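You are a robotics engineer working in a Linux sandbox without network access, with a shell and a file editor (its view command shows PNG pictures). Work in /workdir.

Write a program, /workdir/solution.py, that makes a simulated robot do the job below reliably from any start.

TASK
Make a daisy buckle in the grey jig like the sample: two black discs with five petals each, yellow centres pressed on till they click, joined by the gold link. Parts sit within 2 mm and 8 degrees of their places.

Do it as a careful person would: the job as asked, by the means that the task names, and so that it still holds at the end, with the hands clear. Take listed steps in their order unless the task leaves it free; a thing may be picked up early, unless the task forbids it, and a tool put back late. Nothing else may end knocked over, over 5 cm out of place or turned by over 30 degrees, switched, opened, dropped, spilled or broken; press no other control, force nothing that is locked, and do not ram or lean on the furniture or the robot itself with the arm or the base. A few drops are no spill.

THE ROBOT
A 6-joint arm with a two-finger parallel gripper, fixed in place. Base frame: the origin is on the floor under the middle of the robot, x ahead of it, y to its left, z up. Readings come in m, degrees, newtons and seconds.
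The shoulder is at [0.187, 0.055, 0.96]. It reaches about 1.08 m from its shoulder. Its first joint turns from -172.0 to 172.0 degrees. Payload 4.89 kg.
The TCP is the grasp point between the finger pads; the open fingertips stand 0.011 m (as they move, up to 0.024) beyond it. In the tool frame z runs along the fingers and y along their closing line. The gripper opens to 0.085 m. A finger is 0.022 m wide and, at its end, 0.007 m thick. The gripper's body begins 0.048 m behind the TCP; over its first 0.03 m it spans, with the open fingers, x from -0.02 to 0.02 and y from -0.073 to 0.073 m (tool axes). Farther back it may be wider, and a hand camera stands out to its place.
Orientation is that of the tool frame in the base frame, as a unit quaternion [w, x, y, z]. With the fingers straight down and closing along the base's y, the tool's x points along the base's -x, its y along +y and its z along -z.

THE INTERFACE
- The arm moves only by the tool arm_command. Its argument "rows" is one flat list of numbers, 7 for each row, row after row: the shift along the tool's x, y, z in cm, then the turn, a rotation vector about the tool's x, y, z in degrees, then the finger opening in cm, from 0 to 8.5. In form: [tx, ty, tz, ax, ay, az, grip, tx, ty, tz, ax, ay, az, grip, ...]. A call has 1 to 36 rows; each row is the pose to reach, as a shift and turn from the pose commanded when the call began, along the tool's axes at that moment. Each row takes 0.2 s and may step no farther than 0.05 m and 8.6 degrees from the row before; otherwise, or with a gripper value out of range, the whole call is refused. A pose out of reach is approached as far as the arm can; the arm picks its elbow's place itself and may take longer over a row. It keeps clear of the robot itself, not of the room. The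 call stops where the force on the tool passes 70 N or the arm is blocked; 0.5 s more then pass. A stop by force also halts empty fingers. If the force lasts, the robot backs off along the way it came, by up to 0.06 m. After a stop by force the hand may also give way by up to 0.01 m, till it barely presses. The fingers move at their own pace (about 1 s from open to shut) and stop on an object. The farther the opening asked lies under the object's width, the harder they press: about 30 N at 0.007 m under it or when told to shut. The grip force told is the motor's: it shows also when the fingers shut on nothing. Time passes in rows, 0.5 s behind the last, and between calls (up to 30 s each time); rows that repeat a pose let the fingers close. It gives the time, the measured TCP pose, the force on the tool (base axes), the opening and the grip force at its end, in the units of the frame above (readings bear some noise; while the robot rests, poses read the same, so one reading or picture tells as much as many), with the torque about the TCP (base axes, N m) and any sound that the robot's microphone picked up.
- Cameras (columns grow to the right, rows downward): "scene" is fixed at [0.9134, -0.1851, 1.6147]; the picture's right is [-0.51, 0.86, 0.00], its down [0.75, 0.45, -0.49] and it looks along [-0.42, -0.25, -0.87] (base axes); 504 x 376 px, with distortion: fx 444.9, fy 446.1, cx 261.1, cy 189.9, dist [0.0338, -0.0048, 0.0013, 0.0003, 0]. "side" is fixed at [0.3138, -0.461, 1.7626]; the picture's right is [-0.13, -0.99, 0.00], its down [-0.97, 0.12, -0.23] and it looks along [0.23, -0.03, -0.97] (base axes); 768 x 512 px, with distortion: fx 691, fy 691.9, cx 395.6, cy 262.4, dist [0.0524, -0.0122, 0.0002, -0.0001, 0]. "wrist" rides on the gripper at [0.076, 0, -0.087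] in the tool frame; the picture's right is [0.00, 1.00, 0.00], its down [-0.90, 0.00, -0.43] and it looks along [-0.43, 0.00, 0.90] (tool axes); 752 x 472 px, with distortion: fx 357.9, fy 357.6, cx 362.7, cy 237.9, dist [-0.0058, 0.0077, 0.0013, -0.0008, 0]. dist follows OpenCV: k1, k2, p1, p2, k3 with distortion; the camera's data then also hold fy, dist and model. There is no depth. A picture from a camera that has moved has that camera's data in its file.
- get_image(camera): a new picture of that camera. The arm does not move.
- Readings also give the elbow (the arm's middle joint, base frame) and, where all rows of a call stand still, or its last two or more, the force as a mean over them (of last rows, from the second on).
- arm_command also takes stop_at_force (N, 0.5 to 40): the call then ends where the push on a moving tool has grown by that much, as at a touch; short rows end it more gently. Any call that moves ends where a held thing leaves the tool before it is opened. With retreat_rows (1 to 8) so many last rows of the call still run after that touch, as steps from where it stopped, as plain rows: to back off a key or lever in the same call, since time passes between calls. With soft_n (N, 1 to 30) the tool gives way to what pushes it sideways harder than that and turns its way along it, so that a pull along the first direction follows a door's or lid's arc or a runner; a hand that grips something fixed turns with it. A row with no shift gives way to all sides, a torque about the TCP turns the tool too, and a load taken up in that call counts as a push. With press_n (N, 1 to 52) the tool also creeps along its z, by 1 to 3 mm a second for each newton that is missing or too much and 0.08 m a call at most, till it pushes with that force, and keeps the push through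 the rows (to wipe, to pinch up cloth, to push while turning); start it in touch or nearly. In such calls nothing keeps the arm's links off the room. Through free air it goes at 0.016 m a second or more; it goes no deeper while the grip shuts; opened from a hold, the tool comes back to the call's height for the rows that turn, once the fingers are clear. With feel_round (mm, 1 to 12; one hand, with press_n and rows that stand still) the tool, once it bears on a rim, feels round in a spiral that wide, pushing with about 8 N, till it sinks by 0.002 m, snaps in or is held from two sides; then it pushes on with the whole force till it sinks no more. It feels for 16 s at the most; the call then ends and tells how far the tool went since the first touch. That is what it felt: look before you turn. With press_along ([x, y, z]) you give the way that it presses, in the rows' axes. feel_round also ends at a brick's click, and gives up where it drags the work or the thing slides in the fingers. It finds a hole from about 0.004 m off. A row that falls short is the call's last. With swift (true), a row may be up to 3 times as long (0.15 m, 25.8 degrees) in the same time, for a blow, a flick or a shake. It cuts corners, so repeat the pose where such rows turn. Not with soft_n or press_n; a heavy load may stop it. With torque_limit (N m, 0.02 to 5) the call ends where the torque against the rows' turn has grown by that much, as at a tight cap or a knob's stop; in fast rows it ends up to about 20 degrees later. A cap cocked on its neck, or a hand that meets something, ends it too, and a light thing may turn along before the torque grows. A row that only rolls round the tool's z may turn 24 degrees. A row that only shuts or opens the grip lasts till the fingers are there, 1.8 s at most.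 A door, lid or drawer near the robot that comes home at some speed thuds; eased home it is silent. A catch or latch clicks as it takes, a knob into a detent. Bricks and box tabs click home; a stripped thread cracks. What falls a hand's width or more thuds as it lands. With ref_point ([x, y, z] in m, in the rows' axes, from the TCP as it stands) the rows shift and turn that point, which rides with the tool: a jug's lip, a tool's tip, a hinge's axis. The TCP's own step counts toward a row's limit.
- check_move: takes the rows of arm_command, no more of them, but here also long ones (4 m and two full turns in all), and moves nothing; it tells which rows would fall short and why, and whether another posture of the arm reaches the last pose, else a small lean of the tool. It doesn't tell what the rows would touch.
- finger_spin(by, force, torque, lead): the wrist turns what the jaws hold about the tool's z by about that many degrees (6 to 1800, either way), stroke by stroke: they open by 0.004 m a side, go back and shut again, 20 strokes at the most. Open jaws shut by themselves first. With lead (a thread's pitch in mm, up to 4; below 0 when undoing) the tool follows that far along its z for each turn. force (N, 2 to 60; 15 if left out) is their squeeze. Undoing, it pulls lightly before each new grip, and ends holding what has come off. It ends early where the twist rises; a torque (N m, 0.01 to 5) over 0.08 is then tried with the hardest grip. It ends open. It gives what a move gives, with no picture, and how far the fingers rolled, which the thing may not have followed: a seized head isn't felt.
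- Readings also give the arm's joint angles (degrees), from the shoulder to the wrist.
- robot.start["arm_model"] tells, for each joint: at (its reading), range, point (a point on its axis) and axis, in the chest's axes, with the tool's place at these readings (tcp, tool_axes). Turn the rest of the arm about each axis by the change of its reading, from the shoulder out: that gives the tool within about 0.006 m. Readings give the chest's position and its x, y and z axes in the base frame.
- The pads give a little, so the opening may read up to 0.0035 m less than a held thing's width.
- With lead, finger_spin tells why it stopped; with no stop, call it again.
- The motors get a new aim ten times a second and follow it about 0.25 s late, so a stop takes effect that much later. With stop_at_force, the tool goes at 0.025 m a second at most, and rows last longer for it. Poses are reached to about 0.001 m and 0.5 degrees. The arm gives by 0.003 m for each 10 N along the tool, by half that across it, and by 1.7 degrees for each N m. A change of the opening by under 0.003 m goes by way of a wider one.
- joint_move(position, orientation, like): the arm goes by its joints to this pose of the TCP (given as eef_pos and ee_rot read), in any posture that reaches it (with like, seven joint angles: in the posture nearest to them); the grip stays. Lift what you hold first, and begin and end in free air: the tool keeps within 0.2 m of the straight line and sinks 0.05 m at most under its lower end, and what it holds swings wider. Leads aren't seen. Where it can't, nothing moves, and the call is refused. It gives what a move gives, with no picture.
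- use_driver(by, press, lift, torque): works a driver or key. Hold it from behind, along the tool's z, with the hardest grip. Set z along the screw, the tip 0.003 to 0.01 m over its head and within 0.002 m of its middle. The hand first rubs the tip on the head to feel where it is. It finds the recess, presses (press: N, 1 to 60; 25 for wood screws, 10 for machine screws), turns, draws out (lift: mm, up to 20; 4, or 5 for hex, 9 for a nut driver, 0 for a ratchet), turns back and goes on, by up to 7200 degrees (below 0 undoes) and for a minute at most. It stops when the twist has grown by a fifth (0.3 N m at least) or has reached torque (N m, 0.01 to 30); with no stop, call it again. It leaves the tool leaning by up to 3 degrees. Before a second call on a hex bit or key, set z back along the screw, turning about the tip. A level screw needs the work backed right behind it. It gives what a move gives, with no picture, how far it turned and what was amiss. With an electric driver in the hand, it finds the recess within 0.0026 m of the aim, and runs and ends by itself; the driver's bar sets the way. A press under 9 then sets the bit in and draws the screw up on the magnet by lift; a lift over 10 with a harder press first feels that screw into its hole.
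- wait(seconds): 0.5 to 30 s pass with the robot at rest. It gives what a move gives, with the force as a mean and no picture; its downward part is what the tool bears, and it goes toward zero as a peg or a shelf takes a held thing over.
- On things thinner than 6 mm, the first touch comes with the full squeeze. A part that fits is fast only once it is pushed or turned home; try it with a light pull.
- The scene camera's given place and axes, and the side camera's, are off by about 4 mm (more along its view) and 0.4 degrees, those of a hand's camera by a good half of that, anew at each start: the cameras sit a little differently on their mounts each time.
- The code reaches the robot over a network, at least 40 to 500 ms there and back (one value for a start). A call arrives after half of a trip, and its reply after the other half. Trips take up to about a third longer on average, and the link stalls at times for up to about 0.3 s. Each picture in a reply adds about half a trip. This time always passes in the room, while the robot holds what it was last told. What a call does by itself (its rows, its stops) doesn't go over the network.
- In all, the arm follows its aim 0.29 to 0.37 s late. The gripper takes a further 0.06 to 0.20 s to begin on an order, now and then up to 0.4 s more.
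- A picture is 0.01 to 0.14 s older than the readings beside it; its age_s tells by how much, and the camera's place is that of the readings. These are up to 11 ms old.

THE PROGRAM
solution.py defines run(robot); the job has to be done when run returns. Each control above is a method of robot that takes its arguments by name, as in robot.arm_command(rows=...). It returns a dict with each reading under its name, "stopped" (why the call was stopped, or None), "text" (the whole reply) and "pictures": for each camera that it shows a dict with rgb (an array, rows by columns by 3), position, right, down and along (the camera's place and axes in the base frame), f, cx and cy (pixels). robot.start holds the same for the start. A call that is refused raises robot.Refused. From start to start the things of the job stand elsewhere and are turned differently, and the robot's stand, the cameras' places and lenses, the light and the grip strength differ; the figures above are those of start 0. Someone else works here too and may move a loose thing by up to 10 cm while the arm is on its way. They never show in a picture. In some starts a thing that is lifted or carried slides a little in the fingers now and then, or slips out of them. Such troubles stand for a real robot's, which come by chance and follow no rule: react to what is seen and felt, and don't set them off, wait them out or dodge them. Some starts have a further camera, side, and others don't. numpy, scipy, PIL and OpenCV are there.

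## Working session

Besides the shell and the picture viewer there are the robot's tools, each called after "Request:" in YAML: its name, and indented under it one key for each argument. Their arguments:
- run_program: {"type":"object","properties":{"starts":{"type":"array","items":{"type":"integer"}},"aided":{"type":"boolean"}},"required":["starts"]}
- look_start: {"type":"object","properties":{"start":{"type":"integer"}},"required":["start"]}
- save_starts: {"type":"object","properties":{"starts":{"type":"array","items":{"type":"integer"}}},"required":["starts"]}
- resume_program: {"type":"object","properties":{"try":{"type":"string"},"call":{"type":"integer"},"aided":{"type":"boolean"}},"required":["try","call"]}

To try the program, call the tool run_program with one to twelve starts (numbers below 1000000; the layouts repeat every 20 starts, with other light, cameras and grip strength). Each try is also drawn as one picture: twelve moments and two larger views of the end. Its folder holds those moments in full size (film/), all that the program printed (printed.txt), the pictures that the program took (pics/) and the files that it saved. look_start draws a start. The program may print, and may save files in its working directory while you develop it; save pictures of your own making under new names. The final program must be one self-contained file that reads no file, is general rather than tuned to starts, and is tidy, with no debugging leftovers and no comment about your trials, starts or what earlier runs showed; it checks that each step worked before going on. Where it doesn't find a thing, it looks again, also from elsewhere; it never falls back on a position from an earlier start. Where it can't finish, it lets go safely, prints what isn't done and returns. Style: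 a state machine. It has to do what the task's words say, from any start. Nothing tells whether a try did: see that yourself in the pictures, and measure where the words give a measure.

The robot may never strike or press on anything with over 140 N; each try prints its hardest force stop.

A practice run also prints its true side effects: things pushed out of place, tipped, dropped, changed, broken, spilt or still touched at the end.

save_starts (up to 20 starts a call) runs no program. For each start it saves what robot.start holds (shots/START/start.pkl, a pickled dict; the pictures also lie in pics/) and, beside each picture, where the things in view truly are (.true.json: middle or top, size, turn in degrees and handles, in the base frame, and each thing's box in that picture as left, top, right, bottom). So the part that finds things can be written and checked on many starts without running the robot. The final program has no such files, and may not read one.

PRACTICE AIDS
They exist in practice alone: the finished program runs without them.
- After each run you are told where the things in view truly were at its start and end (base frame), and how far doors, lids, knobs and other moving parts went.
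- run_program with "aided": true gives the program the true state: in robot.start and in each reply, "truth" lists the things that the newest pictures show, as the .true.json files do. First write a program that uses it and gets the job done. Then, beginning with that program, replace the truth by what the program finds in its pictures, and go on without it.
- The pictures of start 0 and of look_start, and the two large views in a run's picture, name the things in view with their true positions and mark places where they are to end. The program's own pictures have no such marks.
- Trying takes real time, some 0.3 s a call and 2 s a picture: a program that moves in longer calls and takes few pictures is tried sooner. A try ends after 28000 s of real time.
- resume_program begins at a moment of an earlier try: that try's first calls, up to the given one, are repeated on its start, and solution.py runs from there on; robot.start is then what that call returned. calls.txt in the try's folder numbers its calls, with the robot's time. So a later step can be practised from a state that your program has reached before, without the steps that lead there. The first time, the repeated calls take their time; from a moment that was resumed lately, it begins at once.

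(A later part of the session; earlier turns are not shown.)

```bash
cd /workdir && cat src/p2_view.py src/p3_parts.py
```

```text
# ---------------------------------------------------------------- pictures

class View:
    """A picture with its camera's model."""

    def __init__(self, picture, mount=None, opening=None):
        self.rgb = np.asarray(picture["rgb"], np.float32)
        u, _, vt = np.linalg.svd(np.array([picture["right"], picture["down"], picture["along"]]).T)
        self.given = Pose(1000 * np.array(picture["position"]), u @ vt)
        self.focal = np.array([picture["f"], picture.get("fy", picture["f"])])
        self.middle = np.array([picture["cx"], picture["cy"]])
        self.dist = np.array(picture.get("dist", np.zeros(5)), float)
        self.correct(np.zeros(6) if mount is None else mount)
        self.clear = np.zeros(self.rgb.shape[:2], np.uint8)
        self.clear[3:-3, 3:-3] = 1
        if opening is not None:
            self.hide_fingers(opening)

    def correct(self, mount):
        """Apply the camera's offset on its mount: a shift and a rotation vector."""
        self.camera = self.given @ Pose(np.array(mount[:3]), turn(mount[3:]))

    def hide_fingers(self, opening):
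        down = np.cross(CAMERA_ALONG, [0, 1, 0])
        on_tool = Pose(CAMERA_AT, np.array([[0, 1, 0], down, CAMERA_ALONG]).T)
        tool = self.given @ on_tool.inverse()
        inner, tip = opening / 2, finger_reach(opening)
        pad = [(x, y, z) for x in (-11.3, 11.3) for y in (inner - 0.3, inner + 7.8) for z in (tip + 0.3, tip - 38)]
        link = [(x, y, z) for x in (-9, 9) for y, z in ((inner, tip - 9), (inner + 13, tip - 11),
                                                        (inner, tip - 40), (inner + 19, tip - 36))]
        knuckle = [(x, y, z) for x in (-18, 18) for y, z in ((inner - 1, tip - 34), (inner + 29, tip - 40),
                                                             (inner - 1, -60), (inner + 50, -60))]
        palm = [(x, y, z) for x in (-20, 20) for y in (0, 30) for z in (-48, -65)]
        for block in (pad, link, knuckle, palm):
            for side in (-1, 1):
                corners = self.project(tool(np.array(block) * [1, side, 1]))
                cv2.fillConvexPoly(self.clear, cv2.convexHull(np.round(corners).astype(np.int32)), 0)

    def project(self, points):
        q = (np.asarray(points, float) - self.camera.p) @ self.camera.R
        depth = np.maximum(q[..., 2], 1.0)
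        x, y = np.clip(q[..., 0] / depth, -3, 3), np.clip(q[..., 1] / depth, -3, 3)
        k1, k2, p1, p2, k3 = self.dist
        r2 = x * x + y * y
        r2c = np.minimum(r2, 2.0)
        gain = 1 + r2c * (k1 + r2c * (k2 + r2c * k3))
        return self.middle + self.focal * np.stack([x * gain + 2 * p1 * x * y + p2 * (r2 + 2 * x * x),
                                                    y * gain + 2 * p2 * x * y + p1 * (r2 + 2 * y * y)], -1)

    def locate(self, pixel, z):
        """The point at that height which shows at the pixel."""
        matrix = np.array([[self.focal[0], 0, self.middle[0]], [0, self.focal[1], self.middle[1]], [0, 0, 1]])
        x, y = cv2.undistortPoints(np.reshape(pixel, (1, 1, 2)).astype(float), matrix, self.dist)[0, 0]
        ray = self.camera.R @ [x, y, 1]
        return self.camera.p + ray * (z - self.camera.p[2]) / ray[2]

    def sample(self, pixels):
        """The colours at an array (rows, columns, 2) of pixel places."""
        colours = cv2.remap(self.rgb, pixels.astype(np.float32), None, cv2.INTER_CUBIC,
                            borderMode=cv2.BORDER_REPLICATE)
        return np.maximum(colours, 0) + 6

    def colours(self, points):
        return self.sample(self.project(points)[None])[0]

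    def faces(self, point, normal):
        return unit(self.camera.p - point) @ normal > 0.45

    def sees(self, pixels):
        x, y = np.moveaxis(np.round(pixels).astype(int), -1, 0)
        return self.clear[np.clip(y, 0, self.clear.shape[0] - 1), np.clip(x, 0, self.clear.shape[1] - 1)] > 0


def warmth(colours):
    """Log ratio of red to blue: grey lies about 0.5 under the wood's, yellow as much above it."""
    return np.log(colours[..., 0] / colours[..., 2])


# ---------------------------------------------------------------- edge models

class Drawing:
    """Level edges of a thing, as points with the direction in which the thing ends there."""

    def __init__(self, *curves):
        self.points = np.vstack([points for points, _ in curves])
        self.outward = np.vstack([outward for _, outward in curves])

    def edges(self, pose, view):
        pixels = view.project(pose(self.points))
        along = view.project(pose(self.points + 0.1 * np.cross(UP, self.outward))) - pixels
        return self.points, unit(along)[:, ::-1] * [-1, 1]


class Solid:
    """A convex thing, whose edges in a picture are its silhouette and the drawing on its top."""

    def __init__(self, corners, drawing=None):
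        self.corners, self.drawing = np.array(corners, float), drawing

    def silhouette(self, pose, view, count):
        pixels = view.project(pose(self.corners)).astype(np.float32)
        ring = cv2.convexHull(pixels, returnPoints=False)[:, 0]
        ring = np.r_[ring, ring[0]]
        sides = np.diff(pixels[ring], axis=0)
        ends = np.r_[0, np.cumsum(np.linalg.norm(sides, axis=1))]
        places = (np.arange(count) + 0.5) * ends[-1] / count
        points = np.stack([np.interp(places, ends, self.corners[ring, k]) for k in range(3)], 1)
        return points, unit(sides[np.searchsorted(ends, places) - 1])[:, ::-1] * [1, -1]

    def edges(self, pose, view, count=48):
        edges = [self.silhouette(pose, view, count)]
        if self.drawing and view.faces(pose.p, pose.R[:, 2]):
            edges.append(self.drawing.edges(pose, view))
        return [np.vstack(column) for column in zip(*edges)]

    def resting(self, point, R, floor):
        """The pose over the point in which the thing touches the floor."""
        return Pose(at_height(point, floor - (self.corners @ R[2]).min()), R)


def unit(vectors):
    return vectors / np.maximum(np.linalg.norm(vectors, axis=-1, keepdims=True), 1e-9)


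def arc(middle, radius, z, start=0.0, end=360.0, count=24):
    outward = np.array([heading(a) for a in start + (np.arange(count) + 0.5) * (end - start) / count])
    return at_height(middle, z) + radius * outward, outward


def lines(corners, z, pitch, closed=True):
    """Edges along a polygon whose corners run counter-clockwise."""
    corners = np.array([at_height(corner, z) for corner in corners])
    points, outward = [], []
    for a, b in zip(corners if closed else corners[:-1], np.roll(corners, -1, 0)):
        count = max(1, int(np.linalg.norm(b - a) / pitch))
        points += [a + (b - a) * (k + 0.5) / count for k in range(count)]
        outward += [unit(np.cross(b - a, UP))] * count
    return np.array(points), np.array(outward)


def rectangle(half_x, half_y):
    return [(half_x, half_y), (-half_x, half_y), (-half_x, -half_y), (half_x, -half_y)]


def find_edges(view, pixels, normals, reach, channels):
    """For each expected edge: how many pixels along its normal the edge lies, and its contrast."""
    steps = np.arange(-reach - 1.5, reach + 1.6, 0.5)
    across = pixels[:, None] + steps[:, None] * normals[:, None]
    along = normals[:, None, ::-1] * [1, -1]
    profile = sum(view.sample(across + k * along) for k in (-1, 0, 1))
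    slope = np.linalg.norm((profile[:, 4:] - profile[:, :-4]) * channels / profile.mean(1, keepdims=True), axis=2)
    steps = steps[3:-3]
    before, peak, after = slope[:, :-2], slope[:, 1:-1], slope[:, 2:]
    merit = np.where((peak >= before) & (peak >= after), peak, 0) / (1 + (steps / reach) ** 2)
    best = np.arange(len(pixels)), merit.argmax(1)
    before, peak, after = before[best], peak[best], after[best]
    offsets = steps[best[1]] + 0.25 * np.clip((after - before) / (2 * peak - before - after + 1e-6), -1, 1)
    return offsets, peak * (merit[best] > 0)


@dataclass
class Fit:
    pose: Pose
    score: float     # the share of the visible edges that the pictures bear out
    seen: float      # the share of the edges that was visible
    mount: np.ndarray = None


LEVEL = (20, 20, 0, 0, 0, 20)


def fit(model, pose, views, freedom=LEVEL, reaches=(4, 2, 1.5), channels=(1, 1, 1), mount=None):
    """Bring the model's edges onto those in the pictures.

    freedom tells how far the pose may shift along and turn about the base's axes,
    and channels how much red, green and blue count for an edge.
    With mount, the camera's offset on its mount is fitted too."""
    spread = np.array(freedom, float) if mount is None else np.r_[freedom, 3, 3, 3, 0.4, 0.4, 0.4]
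    free = np.flatnonzero(spread)
    start = pose

    def apply(values):
        change = np.zeros(12)
        change[free] = values
        if mount is not None:
            for view in views:
                view.correct(mount + change[6:])
        return Pose(start.p + change[:3], turn(change[3:6]) @ start.R), change[6:]

    def observe(reach):
        found = []
        for view in views:
            points, normals = model.edges(pose, view)
            pixels = view.project(pose(points))
            offsets, contrast = find_edges(view, pixels, normals, reach, channels)
            visible = view.sees(pixels + 2 * normals) & view.sees(pixels - 2 * normals)
            found.append((view, points, normals, ((pixels * normals).sum(1) + offsets), visible,
                          visible * np.minimum(contrast / 0.15, 1)))
        return found

    def misfit(values):
        trial, _ = apply(values)
        return np.concatenate([(view.project(trial(points)) * normals).sum(1) - place
                               for view, points, normals, place, _, _ in found])

    values = np.zeros(len(free))
    for reach in reaches:
        found = observe(reach)
        trust = np.concatenate([entry[5] for entry in found])
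        error = misfit(values)
        jacobian = np.array([(misfit(values + 0.01 * e) - error) / 0.01 for e in np.eye(len(free))]).T
        step = np.zeros(len(free))
        for scale in np.geomspace(reach, 0.4, 6):
            weighted = jacobian.T * trust / (1 + ((error + jacobian @ step) / scale) ** 2)
            step = -np.linalg.solve(weighted @ jacobian + np.diag(spread[free] ** -2.0),
                                    weighted @ error + values / spread[free] ** 2)
        values = values + step
        pose, change = apply(values)
    found = observe(2)
    trust, visible = (np.concatenate([entry[k] for entry in found]) for k in (5, 4))
    error = misfit(values)
    swell = np.clip(np.median(error[visible]), -0.5, 0.5) if visible.any() else 0
    score = (trust / (1 + ((error - swell) / 0.7) ** 2)).sum() / max(visible.sum(), 1)
    return Fit(pose, float(score), float(visible.mean()), None if mount is None else mount + change)


# ---------------------------------------------------------------- the parts

def stack(*layers):
    """Corners of a solid from (outline, z) layers."""
    return np.vstack([np.c_[np.asarray(outline)[:, :2], np.full(len(outline), z)] for outline, z in layers])


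def circle(radius):
    return arc((0, 0), radius, 0, count=36)[0]


def hole(middle, radius, z):
    points, outward = arc(middle, radius, z, count=16)
    return points, -outward


class DiscShape(Solid):
    """A disc and its tab, which points along x."""

    def __init__(self, lowest=-4.0):
        super().__init__(stack((circle(29), lowest), (circle(29), 4.0)),
                         Drawing(lines([(30.5, -7), (40, -7), (40, 7), (30.5, 7)], 0.4, 1.5, closed=False)))

    def silhouette(self, pose, view, count):
        points, normals = super().silhouette(pose, view, 3 * count // 2)
        rim = (points[:, 0] < 0) | (abs(points[:, 1]) > 8.5)
        return points[rim], normals[rim]


def petal_shape(lowest=-5.0):
    half = np.array([(-8.8, 1.5), (-5, 3.6), (-0.3, 5.3), (4, 5.9), (7.4, 4.5), (9.2, 1.8)])
    outline = 0.99 * np.vstack([half * [1, -1], half[::-1]])
    return Solid(stack((outline, lowest), (outline, 3.2), (0.65 * outline, 4.9)))


@dataclass(eq=False)
class Kind:
    """A kind of part. Its frame sits half its height up; a petal's x points to its round end."""
    name: str
    shape: Solid
    height: float
    radius: float
    tint: tuple      # weights of log red, green and blue under which it outshines its surroundings
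    rests: dict      # the ways in which it may lie, each with its orientations
    tips: float      # how high over its foot the fingertips have to stay for it to be seated
    entry: float     # how high over its seat it rests if it misses the recess or the pin
    plain: float     # the match of its outline above which it surely stands level
    channels: tuple = (1, 1, 1)     # how much red, green and blue count for its outline


UPRIGHT, FLIPPED = [np.eye(3)], [rot("x", 180)]
BLACK, WHITE, YELLOW = (-1, 0, 0), (0, 0, 1), (0.7, 0.3, -1)

DISC = Kind("disc", DiscShape(), 8.0, 29.0, BLACK, {"upright": UPRIGHT}, 4.2, 3.0, 0.7)
PETAL = Kind("petal", petal_shape(), 10.0, 9.0, WHITE,
             {"upright": UPRIGHT, "flipped": FLIPPED,
              "side": [rot("y", -20) @ rot("x", roll) for roll in (90, -90)]}, 3.5, 2.5, 0.85)
CENTRE = Kind("centre", Solid(stack((circle(6.4), -6), (circle(6.4), 3.3), (circle(4.2), 5.9))), 12.0, 6.5, YELLOW,
              {"upright": UPRIGHT, "flipped": FLIPPED, "side": [rot("y", 90)]}, 6.0, 5.0, 0.6, (0.7, 0.7, 1.4))
LINK = Kind("link", Solid(stack((rectangle(12.9, 6.4), -4.5), (rectangle(12.9, 6.4), 4.3)),
                          Drawing(hole((8, 0), 3, 4.3), hole((-8, 0), 3, 4.3))), 9.0, 13.0, YELLOW,
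            {"upright": UPRIGHT, "side": [rot("x", 90)]}, 2.0, 8.0, 0.62)
KINDS = DISC, PETAL, CENTRE, LINK

JIG_HALF = (85.0, 42.0)
JIG_TOP = 11.0
POCKET_AT = 43.0
JIG_EDGES = Drawing(lines(rectangle(*JIG_HALF), JIG_TOP, 5),
                    arc((POCKET_AT, 0), 29.7, JIG_TOP, -160, 160), arc((-POCKET_AT, 0), 29.7, JIG_TOP, 20, 340))
JIG_STUDS = np.array([(0, 32, JIG_TOP), (0, -32, JIG_TOP)])
TILE_HALF = (100.0, 82.5)
TILE_TOP = 6.0
TILE_EDGES = Drawing(lines(rectangle(*TILE_HALF), TILE_TOP, 6))

# The discs' places in the jig's frame, and the other parts' places in the frame of their disc.
POCKETS = [Pose.level((POCKET_AT, 0, 12), 180), Pose.level((-POCKET_AT, 0, 12), 0)]
RECESSES = [Pose.level(17.1 * heading(angle) + 7.2 * UP, angle) for angle in (180, 108, -108, 36, -36)]
ON_CENTRE_PIN = Pose.level(11.2 * UP, 0)
ON_TAB_PIN = np.array([35.0, 0.0, 5.2])
SUNK_SHAPES = {DISC: DiscShape(lowest=-1.0), PETAL: petal_shape(lowest=-3.0)}


# ---------------------------------------------------------------- finding things

@dataclass(eq=False)
class Part:
    kind: Kind
    pose: Pose
    lie: str = "upright"
    score: float = 0.0


def hole_evidence(view, pose, middle):
    inside, around = (view.colours(pose(circle(radius) + middle))[:, 0].mean() for radius in (1.2, 4.6))
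    return float(np.clip((np.log(around / inside) - 0.25) / 0.15, -1, 1))


def mark_evidence(view, part):
    """From -1 to 1: whether a petal's groove or another part's holes show where the pose has them."""
    pose = part.pose
    if part.kind is PETAL and view.faces(pose.p, pose.R[:, 2]):
        across = np.arange(-3, 3.1, 0.5)
        grid = np.array([(x, y, 4.3) for y in across for x in range(-3, 7)])
        profile = np.log(view.colours(pose(grid)).sum(1)).reshape(len(across), -1).mean(1)
        depth = ((profile[:-8] + profile[8:]) / 2 - profile[4:-4]).max()
        return float(np.clip((depth - 0.016) / 0.012, -1, 1))
    if part.kind is CENTRE and view.faces(pose.p, -pose.R[:, 2]):
        return hole_evidence(view, pose, (0, 0, -6))
    if part.kind is LINK and view.faces(pose.p, pose.R[:, 2]):
        return min(hole_evidence(view, pose, (x, 0, 4.3)) for x in (-8, 8))
    return 0.0


def match_outline(view, kind, point, floor, within, lies, yaw_step):
    """For each way of lying, the pose near the point whose outline best matches the picture."""
    middle = np.round(view.project(at_height(point, floor + kind.height / 2)))
    scale = view.focal[0] / np.linalg.norm(view.camera.p - at_height(point, floor))
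    slack = int(np.ceil(within * scale))
    half = slack + int(2.2 * (kind.radius + 4) * scale)
    grid = middle + np.stack(np.meshgrid(*[np.arange(-half, half + 1)] * 2), -1)
    tint = cv2.GaussianBlur(np.log(view.sample(grid)) @ np.float32(kind.tint), (0, 0), 1.0)
    slope_y, slope_x = np.gradient(tint) * view.sees(grid)
    shifts = np.stack(np.meshgrid(*[np.arange(-slack, slack + 1, 1 + slack // 16)] * 2), -1).reshape(-1, 2)

    def match(lie, R):
        pose = kind.shape.resting(point, R, floor)
        points, normals = kind.shape.edges(pose, view, 28)
        pixels = np.round(view.project(pose(points)) - middle).astype(int) + half
        x, y = np.moveaxis(np.clip(pixels + shifts[:, None], 0, 2 * half), -1, 0)
        fall = -(slope_x[y, x] * normals[:, 0] + slope_y[y, x] * normals[:, 1])
        scores = (fall / (abs(fall) + 0.04)).mean(1)
        place = view.locate(view.project(pose.p) + shifts[scores.argmax()], pose.p[2])
        return Part(kind, Pose(place, R), lie, float(scores.max()))

    return [max((match(lie, rot("z", yaw) @ R) for yaw in range(0, 360, yaw_step)), key=lambda part: part.score)
            for lie in lies for R in kind.rests[lie]]


def identify(views, tint, point, floor):
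    """The part of this tint near the point, and the way it lies, that best explains the pictures."""
    guesses = []
    for kind in KINDS:
        if kind.tint == tint:
            guesses += match_outline(views[0], kind, point, floor(point), 13, kind.rests, 6 if kind is DISC else 15)
    guesses += [Part(guess.kind, Pose(guess.pose.p, rot("z", 180) @ guess.pose.R), "side")
                for guess in guesses if guess.lie == "side"]
    parts = []
    for guess in guesses:
        shape, pose = guess.kind.shape, guess.pose
        height = shape.resting(pose.p, pose.R, floor(pose.p)).p[2]
        pose = Pose(views[0].locate(views[0].project(pose.p), height), pose.R)
        found = fit(shape, pose, views, reaches=(4, 3, 2, 1.5), channels=guess.kind.channels)
        parts.append(Part(guess.kind, found.pose, guess.lie, found.score * min(1, found.seen / 0.6)))
    return max(parts, key=lambda part: part.score + 0.3 * np.clip(sum(mark_evidence(v, part) for v in views), -1, 1))


def wood_colour(view, points):
    """The colour of the table top, which most of the points have to lie on."""
    pixels = view.project(points)
    colours = view.sample(pixels)[view.sees(pixels)]
    if len(colours) < 50:
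        return np.ones(3, np.float32)
    colours = colours[colours[:, 0] > 0.5 * np.percentile(colours[:, 0], 90)]
    warm = warmth(colours)
    return np.median(colours[abs(warm - np.sort(warm)[int(0.65 * len(warm))]) < 0.08], axis=0)


def has_colour(colours, tint):
    """Which of the colours, taken relative to the wood's, are of the tint."""
    if tint == BLACK:
        return colours[..., 0] < 0.5
    if tint == YELLOW:
        return (warmth(colours) > 0.2) & (colours[..., 0] > 0.35)
    return (warmth(colours) < -0.15) & (colours[..., 2] > 0.75)


class Plan:
    """A level grid on the table, on which pictures are laid over one another."""

    def __init__(self, middle, half, cell):
        self.cell = cell
        x, y = np.meshgrid(*[np.arange(-h, h + cell / 2, cell) for h in half])
        self.grid = at_height(middle, TABLE) + np.stack([x, y, 0 * x], -1)

    def cells(self, points):
        """Row and column indices of the cells nearest to the points."""
        index = np.round((np.asarray(points) - self.grid[0, 0]) / self.cell).astype(int)
        return np.clip(index[..., 1], 0, len(self.grid) - 1), np.clip(index[..., 0], 0, self.grid.shape[1] - 1)

    def layers(self, views, height, feature):
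        """A feature of the colours, which are taken relative to the wood's: one masked layer a picture."""
        layers = []
        for view in views:
            pixels = view.project(self.grid + height * UP)
            colours = view.sample(pixels) / wood_colour(view, self.grid[::3, ::3])
            layers.append(np.ma.array(feature(colours), mask=~view.sees(pixels)))
        return np.ma.stack(layers)

    def blur(self, image, size):
        return cv2.GaussianBlur(np.float32(image), (0, 0), size / self.cell)

    def find_slab(self, views, half, top):
        """The pose of the grey rectangle of this size, and how clearly it shows."""
        grey = self.layers(views, top, lambda c: warmth(c) < -0.2).mean(0).filled(0)
        grey *= self.layers(views, top, lambda c: c[..., 0] > 0.35).mean(0).filled(0)
        size = int((np.hypot(*half) + 15) / self.cell)
        x, y = np.meshgrid(*[self.cell * np.arange(-size, size + 1)] * 2)
        best = None, 0.0
        for yaw in range(0, 180, 3):
            c, s, _ = heading(yaw)
            outside = np.maximum(abs(c * x + s * y) - half[0], abs(c * y - s * x) - half[1])
            inner, ring = outside < 0, (outside > 3) & (outside < 12)
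            match = cv2.filter2D(np.float32(grey), -1, np.float32(inner / inner.sum() - ring / ring.sum()))
            _, peak, _, (i, j) = cv2.minMaxLoc(match)
            if peak > best[1]:
                best = Pose.level(self.grid[j, i], yaw), peak
        return best

    def spots(self, views, tint, height):
        """Where a patch of the tint and of about a part's size is bounded on all sides."""
        radii = np.arange(*((22, 34) if tint == BLACK else (4.5, 13)), self.cell) / self.cell
        size = int(radii[-1]) + 1

        def enclosure(colours):
            slope_y, slope_x = np.gradient(self.blur(np.log(colours) @ np.float32(tint), 1.0), self.cell)
            falls = []
            for x, y, _ in map(heading, range(0, 360, 20)):
                spoke = np.zeros((2 * size + 1,) * 2, np.uint8)
                spoke[np.round(size + y * radii).astype(int), np.round(size + x * radii).astype(int)] = 1
                falls.append(np.maximum(cv2.dilate(np.float32(-x * slope_x - y * slope_y), spoke), 0))
            weakest = np.sort(falls, axis=0)[:12]
            return self.blur((weakest / (weakest + 0.03)).mean(0), 1.5)

        strength = np.float32(self.layers(views, height, enclosure).max(0).filled(0))
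        peaks = (strength == cv2.dilate(strength, np.ones((2 * size + 1,) * 2, np.uint8))) & (strength > 0.55)
        return self.grid[peaks][np.argsort(-strength[peaks])][:40]


def glimpse(views, tint, spot, floor):
    """What the nearest of some pictures from afar suggests to lie at the spot."""
    kinds = [kind for kind in KINDS if kind.tint == tint]
    around = at_height(spot, floor + 5) + 1.2 * circle(kinds[-1].radius)[::3]
    view = min(views, key=lambda view: spacing(view.camera.p, spot) - 1000 * view.sees(view.project(around)).mean())
    return max((match_outline(view, kind, spot, floor, 9, ["upright"], 20)[0] for kind in kinds),
               key=lambda part: part.score + 0.3 * mark_evidence(view, part))
```

```bash
cd /workdir && cat src/p4_place.py
```

```text
# ---------------------------------------------------------------- the workplace

@dataclass(eq=False)
class Seat:
    """A part's place in the buckle."""
    kind: Kind
    on: list             # the seats of the discs that bear it
    local: Pose = None
    found: Pose = None   # where the part was last seen sitting
    filled: bool = False
    clicked: bool = False


class Workplace:
    """What is known of the table: jig, tile, seats, loose parts and the clutter round them."""

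    def __init__(self, jig, tile):
        self.jig = jig
        self.slabs = [(jig, JIG_HALF, JIG_TOP)] + ([(tile, TILE_HALF, TILE_TOP)] if tile else [])
        self.discs = [Seat(DISC, [], pocket) for pocket in POCKETS]
        self.seats = (self.discs + [Seat(PETAL, [disc], recess) for disc in self.discs for recess in RECESSES]
                      + [Seat(CENTRE, [disc], ON_CENTRE_PIN) for disc in self.discs] + [Seat(LINK, self.discs)])
        self.loose = []
        self.plan = Plan(jig.p + (0, 80, 0), (280, 520), 4.0)
        self.heights = np.full(self.plan.grid.shape[:2], 130.0, np.float32)
        self.ceilings = []

    def seat_pose(self, seat):
        if seat.kind is DISC:
            return self.jig @ seat.local
        if seat.kind is LINK:
            a, b = (disc.found(ON_TAB_PIN) for disc in seat.on)
            return Pose.level((a + b) / 2, bearing(b - a))
        return seat.on[0].found @ seat.local

    def seated(self):
        return [Part(seat.kind, seat.found) for seat in self.seats if seat.filled]

    def on_jig(self, points, margin=0.0):
        return np.all(abs(self.jig.inverse()(points)[..., :2]) < np.add(JIG_HALF, margin), axis=-1)

    def floor(self, points, margin=0.0):
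        """The height of the table, the tile, the jig or a seated disc under the points."""
        points = np.asarray(points)
        heights = np.full(points.shape[:-1], TABLE)
        for pose, half, top in self.slabs:
            inside = np.all(abs(pose.inverse()(points)[..., :2]) < np.add(half, margin), axis=-1)
            heights = np.where(inside, TABLE + top, heights)
        for disc in self.discs:
            if disc.filled:
                inside = np.linalg.norm((points - disc.found.p)[..., :2], axis=-1) < DISC.radius + margin
                heights = np.where(inside, disc.found.p[2] + 4.3, heights)
        return heights

    def wood(self, view):
        points = self.plan.grid[::2, ::2]
        return wood_colour(view, points[self.floor(points, 12) == TABLE][None])

    def shows(self, view, part):
        """Whether the picture has the part's colour where the part's top should be."""
        kind = part.kind
        top = part.pose.p + circle(17 if kind is DISC else 4.4 if kind is CENTRE else 2.5) + 0.4 * kind.height * UP
        return has_colour(view.colours(top) / self.wood(view), kind.tint).mean() > (0.85 if kind is DISC else 0.6)

    def among_supplies(self, point):
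        """The jars, the glass and the other craft supplies stand behind the jig."""
        return point[0] > self.jig.p[0] + 108

    def in_work_area(self, part):
        """The sample and the spare clay shapes lie outside this area, and the jig's studs are no parts."""
        x, y, _ = part.pose.p - self.jig.p
        stud = min(spacing(part.pose.p, stud) for stud in self.jig(JIG_STUDS)) < 8 and part.score < 0.6
        return -215 < x < 185 and (-400 if part.kind is DISC else -215) < y < 530 and not stud

    def search(self, views, plan, height):
        """The things that look like parts in these pictures."""
        parts = []
        for tint in (BLACK, WHITE, YELLOW):
            for spot in plan.spots(views, tint, height):
                part = glimpse(views, tint, spot, self.floor(spot))
                seeing = [view for view in views if view.sees(view.project(part.pose.p))]
                if part.score > 0.35 and self.in_work_area(part) and any(self.shows(v, part) for v in seeing):
                    parts.append(part)
        parts.sort(key=lambda part: -part.score)
        return [part for i, part in enumerate(parts) if not any(same_thing(part, other) for other in parts[:i])]

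    def carve(self, view):
        """Lower the bound on the clutter's height wherever the picture sees through to the bare table."""
        colours = (cv2.GaussianBlur(view.rgb, (0, 0), 1.5) + 6) / self.wood(view)
        red, green, blue = np.moveaxis(np.log(colours), -1, 0)
        bare = np.uint8((abs(red - blue) < 0.2) & (abs(green - (red + blue) / 2) < 0.07) & (abs(red + 0.2) < 0.6))
        for pose, half, top in self.slabs:
            outline = rectangle(half[0] + 2, half[1] + 2)
            corners = view.project(pose(stack((outline, 0), (outline, top))))
            cv2.fillConvexPoly(bare, cv2.convexHull(np.round(corners).astype(np.int32)), 1)
        bare = cv2.morphologyEx(bare, cv2.MORPH_OPEN, np.ones((7, 7), np.uint8)) & view.clear
        for z in range(0, 130, 10):
            free = cv2.remap(bare, np.float32(view.project(self.plan.grid + z * UP)), None, cv2.INTER_NEAREST) > 0
            self.heights[free] = np.minimum(self.heights[free], z)

    def map_clutter(self):
        """Turn the carved heights into ceilings that keep the hand off by several margins."""
        table = np.zeros(self.heights.shape, np.uint8)
        cv2.fillConvexPoly(table, cv2.convexHull(cv2.findNonZero(np.uint8(self.heights == 0))), 1)
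        heights = self.heights * cv2.erode(table, disk(3), borderValue=0)
        for part in self.loose + self.seated():
            heights[np.linalg.norm((self.plan.grid - part.pose.p)[..., :2], axis=-1) < part.kind.radius + 16] = 0
        heights = cv2.morphologyEx(heights, cv2.MORPH_OPEN, disk(1))
        self.ceilings = [(weight, TABLE + cv2.dilate(heights, disk(cells))) for weight, cells in
                         ((1.0, 1), (0.15, 4), (0.02, 10))]

    def clutter_cost(self, points):
        cells = self.plan.cells(points)
        return sum(weight * np.clip((ceiling[cells] - points[:, 2]) / 10, 0, 1).sum()
                   for weight, ceiling in self.ceilings)

    def crowding(self, points, part):
        """How many of the points run into parts other than this one."""
        count = 0
        for others, margin in ((self.loose, 4.0), (self.seated(), 0.3)):
            for other in others:
                if not same_thing(part, other):
                    local = other.pose.inverse()(points) / (abs(other.kind.shape.corners).max(0) + margin)
                    count += np.sum((np.hypot(local[:, 0], local[:, 1]) < 1) & (local[:, 2] < 1))
        return count

    def free_spots(self, part):
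        """Points of the bare table, before the jig and the tile, with room round them for the part and the fingers."""
        points = self.plan.grid
        taken = (self.heights > 0) | (self.floor(points) > TABLE)
        for other in [part] + self.loose:
            near = np.linalg.norm((points - other.pose.p)[..., :2], axis=-1) < other.kind.radius + 12
            taken = taken & ~near if other is part else taken | near
        room = self.plan.cell * cv2.distanceTransform(np.uint8(~taken), cv2.DIST_L2, 5)
        x, y, _ = np.moveaxis(points - self.jig.p, -1, 0)
        room = np.where((x < 20) & (y > -140) & (y < 440), room, 0)[::4, ::4]
        return points[::4, ::4][room >= min(part.kind.radius + 40, 0.8 * room.max())]


def disk(radius):
    return cv2.getStructuringElement(cv2.MORPH_ELLIPSE, (2 * radius + 1,) * 2)


def same_thing(a, b):
    return a.kind.tint == b.kind.tint and spacing(a.pose.p, b.pose.p) < max(a.kind.radius, b.kind.radius) + 2


# ---------------------------------------------------------------- planning grasps

@dataclass
class Grasp:
    part: Part
    hand: Pose       # the tool as it takes hold
    held: Pose       # the part in the tool's frame
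    lean: float
    width: float
    opening: float
    cost: float


@dataclass
class Transfer:
    grasp: Grasp
    target: Pose         # the part as it is let go
    seat: Seat = None    # None where the part is set down on the table

    @property
    def release(self):
        return self.target @ self.grasp.held.inverse()


ROLL = 65.0      # a part that is tipped this far falls on to its next face when it is let go


class Planner:
    """Chooses how to take hold of a part and where to bring it."""

    def __init__(self, arm, place):
        self.arm, self.place = arm, place
        self.random = np.random.default_rng(0)
        self.variety = 0.0      # grows with failures, so that a grasp that failed is not tried over and over

    def workable(self, hand):
        return self.arm.reaches(hand, hand.shifted(25 * UP))

    def grasp(self, part, yaw, lean, ahead, tips, play=10.0):
        """The grasp whose pads' middle lies ahead of the part's along yaw, with the tips that high over its foot."""
        R = hand_down(yaw, lean)
        corners = part.pose(part.kind.shape.corners)
        across = (corners - part.pose.p) @ R[:, 1]
        width, middle = np.ptp(across), part.pose.p + R[:, 1] * (across.max() + across.min()) / 2
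        contact = corners[across > across.max() - 0.3].mean(0) + corners[across < across.min() + 0.3].mean(0)
        hand = Pose(at_height(middle + ahead * heading(yaw), 0) - finger_reach(width) * R[:, 2], R)
        ends = hand(np.vstack([fingertips(width), fingertips(width + play)]))
        lowest = np.maximum(self.place.floor(ends, 1.5) + 0.8, corners[:, 2].min() + tips)
        hand = hand.shifted((lowest - ends[:, 2]).max() * UP)
        end = hand(finger_reach(width) * UP)
        off_middle = (contact / 2 - end) @ heading(yaw)
        bite = part.pose.p[2] + 3.2 - end[2] + off_middle * np.tan(np.radians(lean))
        points = hand(hand_points(width + play))
        cost = (self.place.clutter_cost(points) + 3 * self.place.crowding(points, part) + abs(lean) / 10
                + 2 * max(0, 3 - bite) ** 2 + 5 * max(0, abs(off_middle) - 8) + (10 - play) / 3
                + self.variety * self.random.random())
        held = hand.inverse() @ part.pose
        return Grasp(part, hand, held, lean, width, width + play, cost)

    def seating_grasps(self, part):
        """The grasps with which the fingers fit between the part's neighbours in the buckle."""
        kind, leans = part.kind, (0, -7, 7, -14, 14)
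        if kind is PETAL:
            ways = [(turned, lean, ahead) for turned, ahead in ((0, 7.5), (180, -7.5)) for lean in leans]
        elif kind is LINK:
            ways = [(turned, lean, 0) for turned in (0, 180) for lean in leans]
        elif kind is CENTRE:
            ways = [(turned, 0, 0) for turned in range(0, 360, 30)]
        else:
            ways = [(side + turned, lean, ahead) for side in (0, 180) for turned in (0, 22, -22, 44, -44)
                    for lean, ahead in ((0, 0), (-8, 5), (-15, 7))]
        grasps = [self.grasp(part, part.pose.yaw + turned, lean, ahead, kind.tips) for turned, lean, ahead in ways]
        for grasp in grasps:
            in_view = grasp.held.R[0, 0] * {PETAL: -1, DISC: 1}.get(kind, 0)
            grasp.cost += 0.8 * (in_view < 0)
        return grasps

    def moving_grasps(self, part):
        """Grasps that serve to bring the part to a better place."""
        if part.lie == "side":
            yaws = bearing(part.pose.R[:, 2]) + np.arange(0, 360, 90)
        else:
            yaws = part.pose.yaw + np.arange(0, 360, 90 if part.kind in (PETAL, LINK) else 30)
        if part.kind is DISC:
            yaws = [yaw for yaw in yaws if abs(heading(yaw) @ part.pose.R[:, 0]) > 0.7]
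        grasps = [self.grasp(part, yaw, lean, ahead, 1.5, play) for yaw in yaws for lean in (0, -12, -24)
                  for ahead in (0, 6, -6) for play in (10, 5)]
        for grasp in grasps:
            grasp.cost += 2 * (part.kind is PETAL and grasp.width > 15)
        return grasps

    def rolling_grasps(self, part):
        """Grasps at the pads' front edge, about whose closing line the part can be tipped towards upright."""
        if part.lie == "side":
            yaws = [bearing(-part.pose.R[:, 2])]
        else:
            yaws = part.pose.yaw + (np.arange(0, 360, 30) if part.kind is CENTRE else np.array([90, -90]))
        grasps = [self.grasp(part, yaw, 0, -7, 0.8) for yaw in yaws]
        for grasp in grasps:
            grasp.cost += 10 * (grasp.hand.p[2] - finger_reach(grasp.width) - self.place.floor(part.pose.p) > 1.5)
        return grasps

    def best(self, grasps):
        return next((grasp for grasp in sorted(grasps, key=lambda g: g.cost) if self.workable(grasp.hand)), None)

    def seating(self, part, seats):
        spins = {CENTRE: range(0, 360, 30), LINK: (0, 180)}.get(part.kind, (0,))
        options = []
        for grasp in self.seating_grasps(part):
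            if self.workable(grasp.hand):
                for seat in seats:
                    for spin in spins:
                        transfer = Transfer(grasp, self.place.seat_pose(seat) @ Pose.level(0 * UP, spin), seat)
                        hand = transfer.release
                        cost = (grasp.cost + self.place.clutter_cost(hand(hand_points(grasp.width + 4)))
                                + 0.3 * hand.R[0, 0] + angle_between(hand.R, grasp.hand.R) / 600)
                        options.append((cost, transfer))
        options.sort(key=lambda option: option[0])
        return next((transfer for _, transfer in options if self.workable(transfer.release)), None)

    def setting_down(self, grasp, roll=0.0):
        """Bring the part to a free spot, tipped by roll."""
        corners = np.vstack([grasp.held(grasp.part.kind.shape.corners), fingertips(grasp.width)])
        spots = self.place.free_spots(grasp.part)
        shoulder = self.arm.kinematics.points[0]
        awkward = [spacing(spot, grasp.hand.p) / 100 + abs(spacing(spot, shoulder) - 620) / 60
                   + self.place.clutter_cost(spot + circle(70) + 60 * UP) for spot in spots]
        options = []
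        for i in np.argsort(awkward)[:40]:
            for yaw in range(0, 360, 30):
                R = hand_down(yaw, grasp.lean + roll)
                hand = Pose(at_height(spots[i] - R @ grasp.held.p, TABLE - (corners @ R[2]).min()), R)
                points = hand(hand_points(grasp.opening))
                cost = (awkward[i] + self.place.clutter_cost(points) + 3 * self.place.crowding(points, grasp.part)
                        + 3 * np.sum(points[:, 2] < self.place.floor(points, 5) - 0.1)
                        + (roll > 0) * 5 * max(0, heading(yaw)[0]) + self.random.random())
                options.append((cost, hand))
        options.sort(key=lambda option: option[0])
        return next((Transfer(grasp, hand @ grasp.held) for _, hand in options if self.workable(hand)), None)

    def plan(self, part, seats):
        """Seat the part if it can be done at once; else roll it or bring it to a better place first."""
        transfer = None
        if part.lie == "upright" and seats:
            transfer = self.seating(part, seats)
        elif part.lie in ("side", "flipped"):
            grasp = self.best(self.rolling_grasps(part))
            transfer = grasp and self.setting_down(grasp, ROLL)
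        if transfer is None or transfer.grasp.cost > 7:
            grasp = self.best(self.moving_grasps(part))
            if grasp and (transfer is None or grasp.cost + 5 < transfer.grasp.cost):
                transfer = self.setting_down(grasp) or transfer
        if transfer is None:
            raise Setback(f"a {part.kind.name} lies where the hand cannot take it")
        return transfer
```

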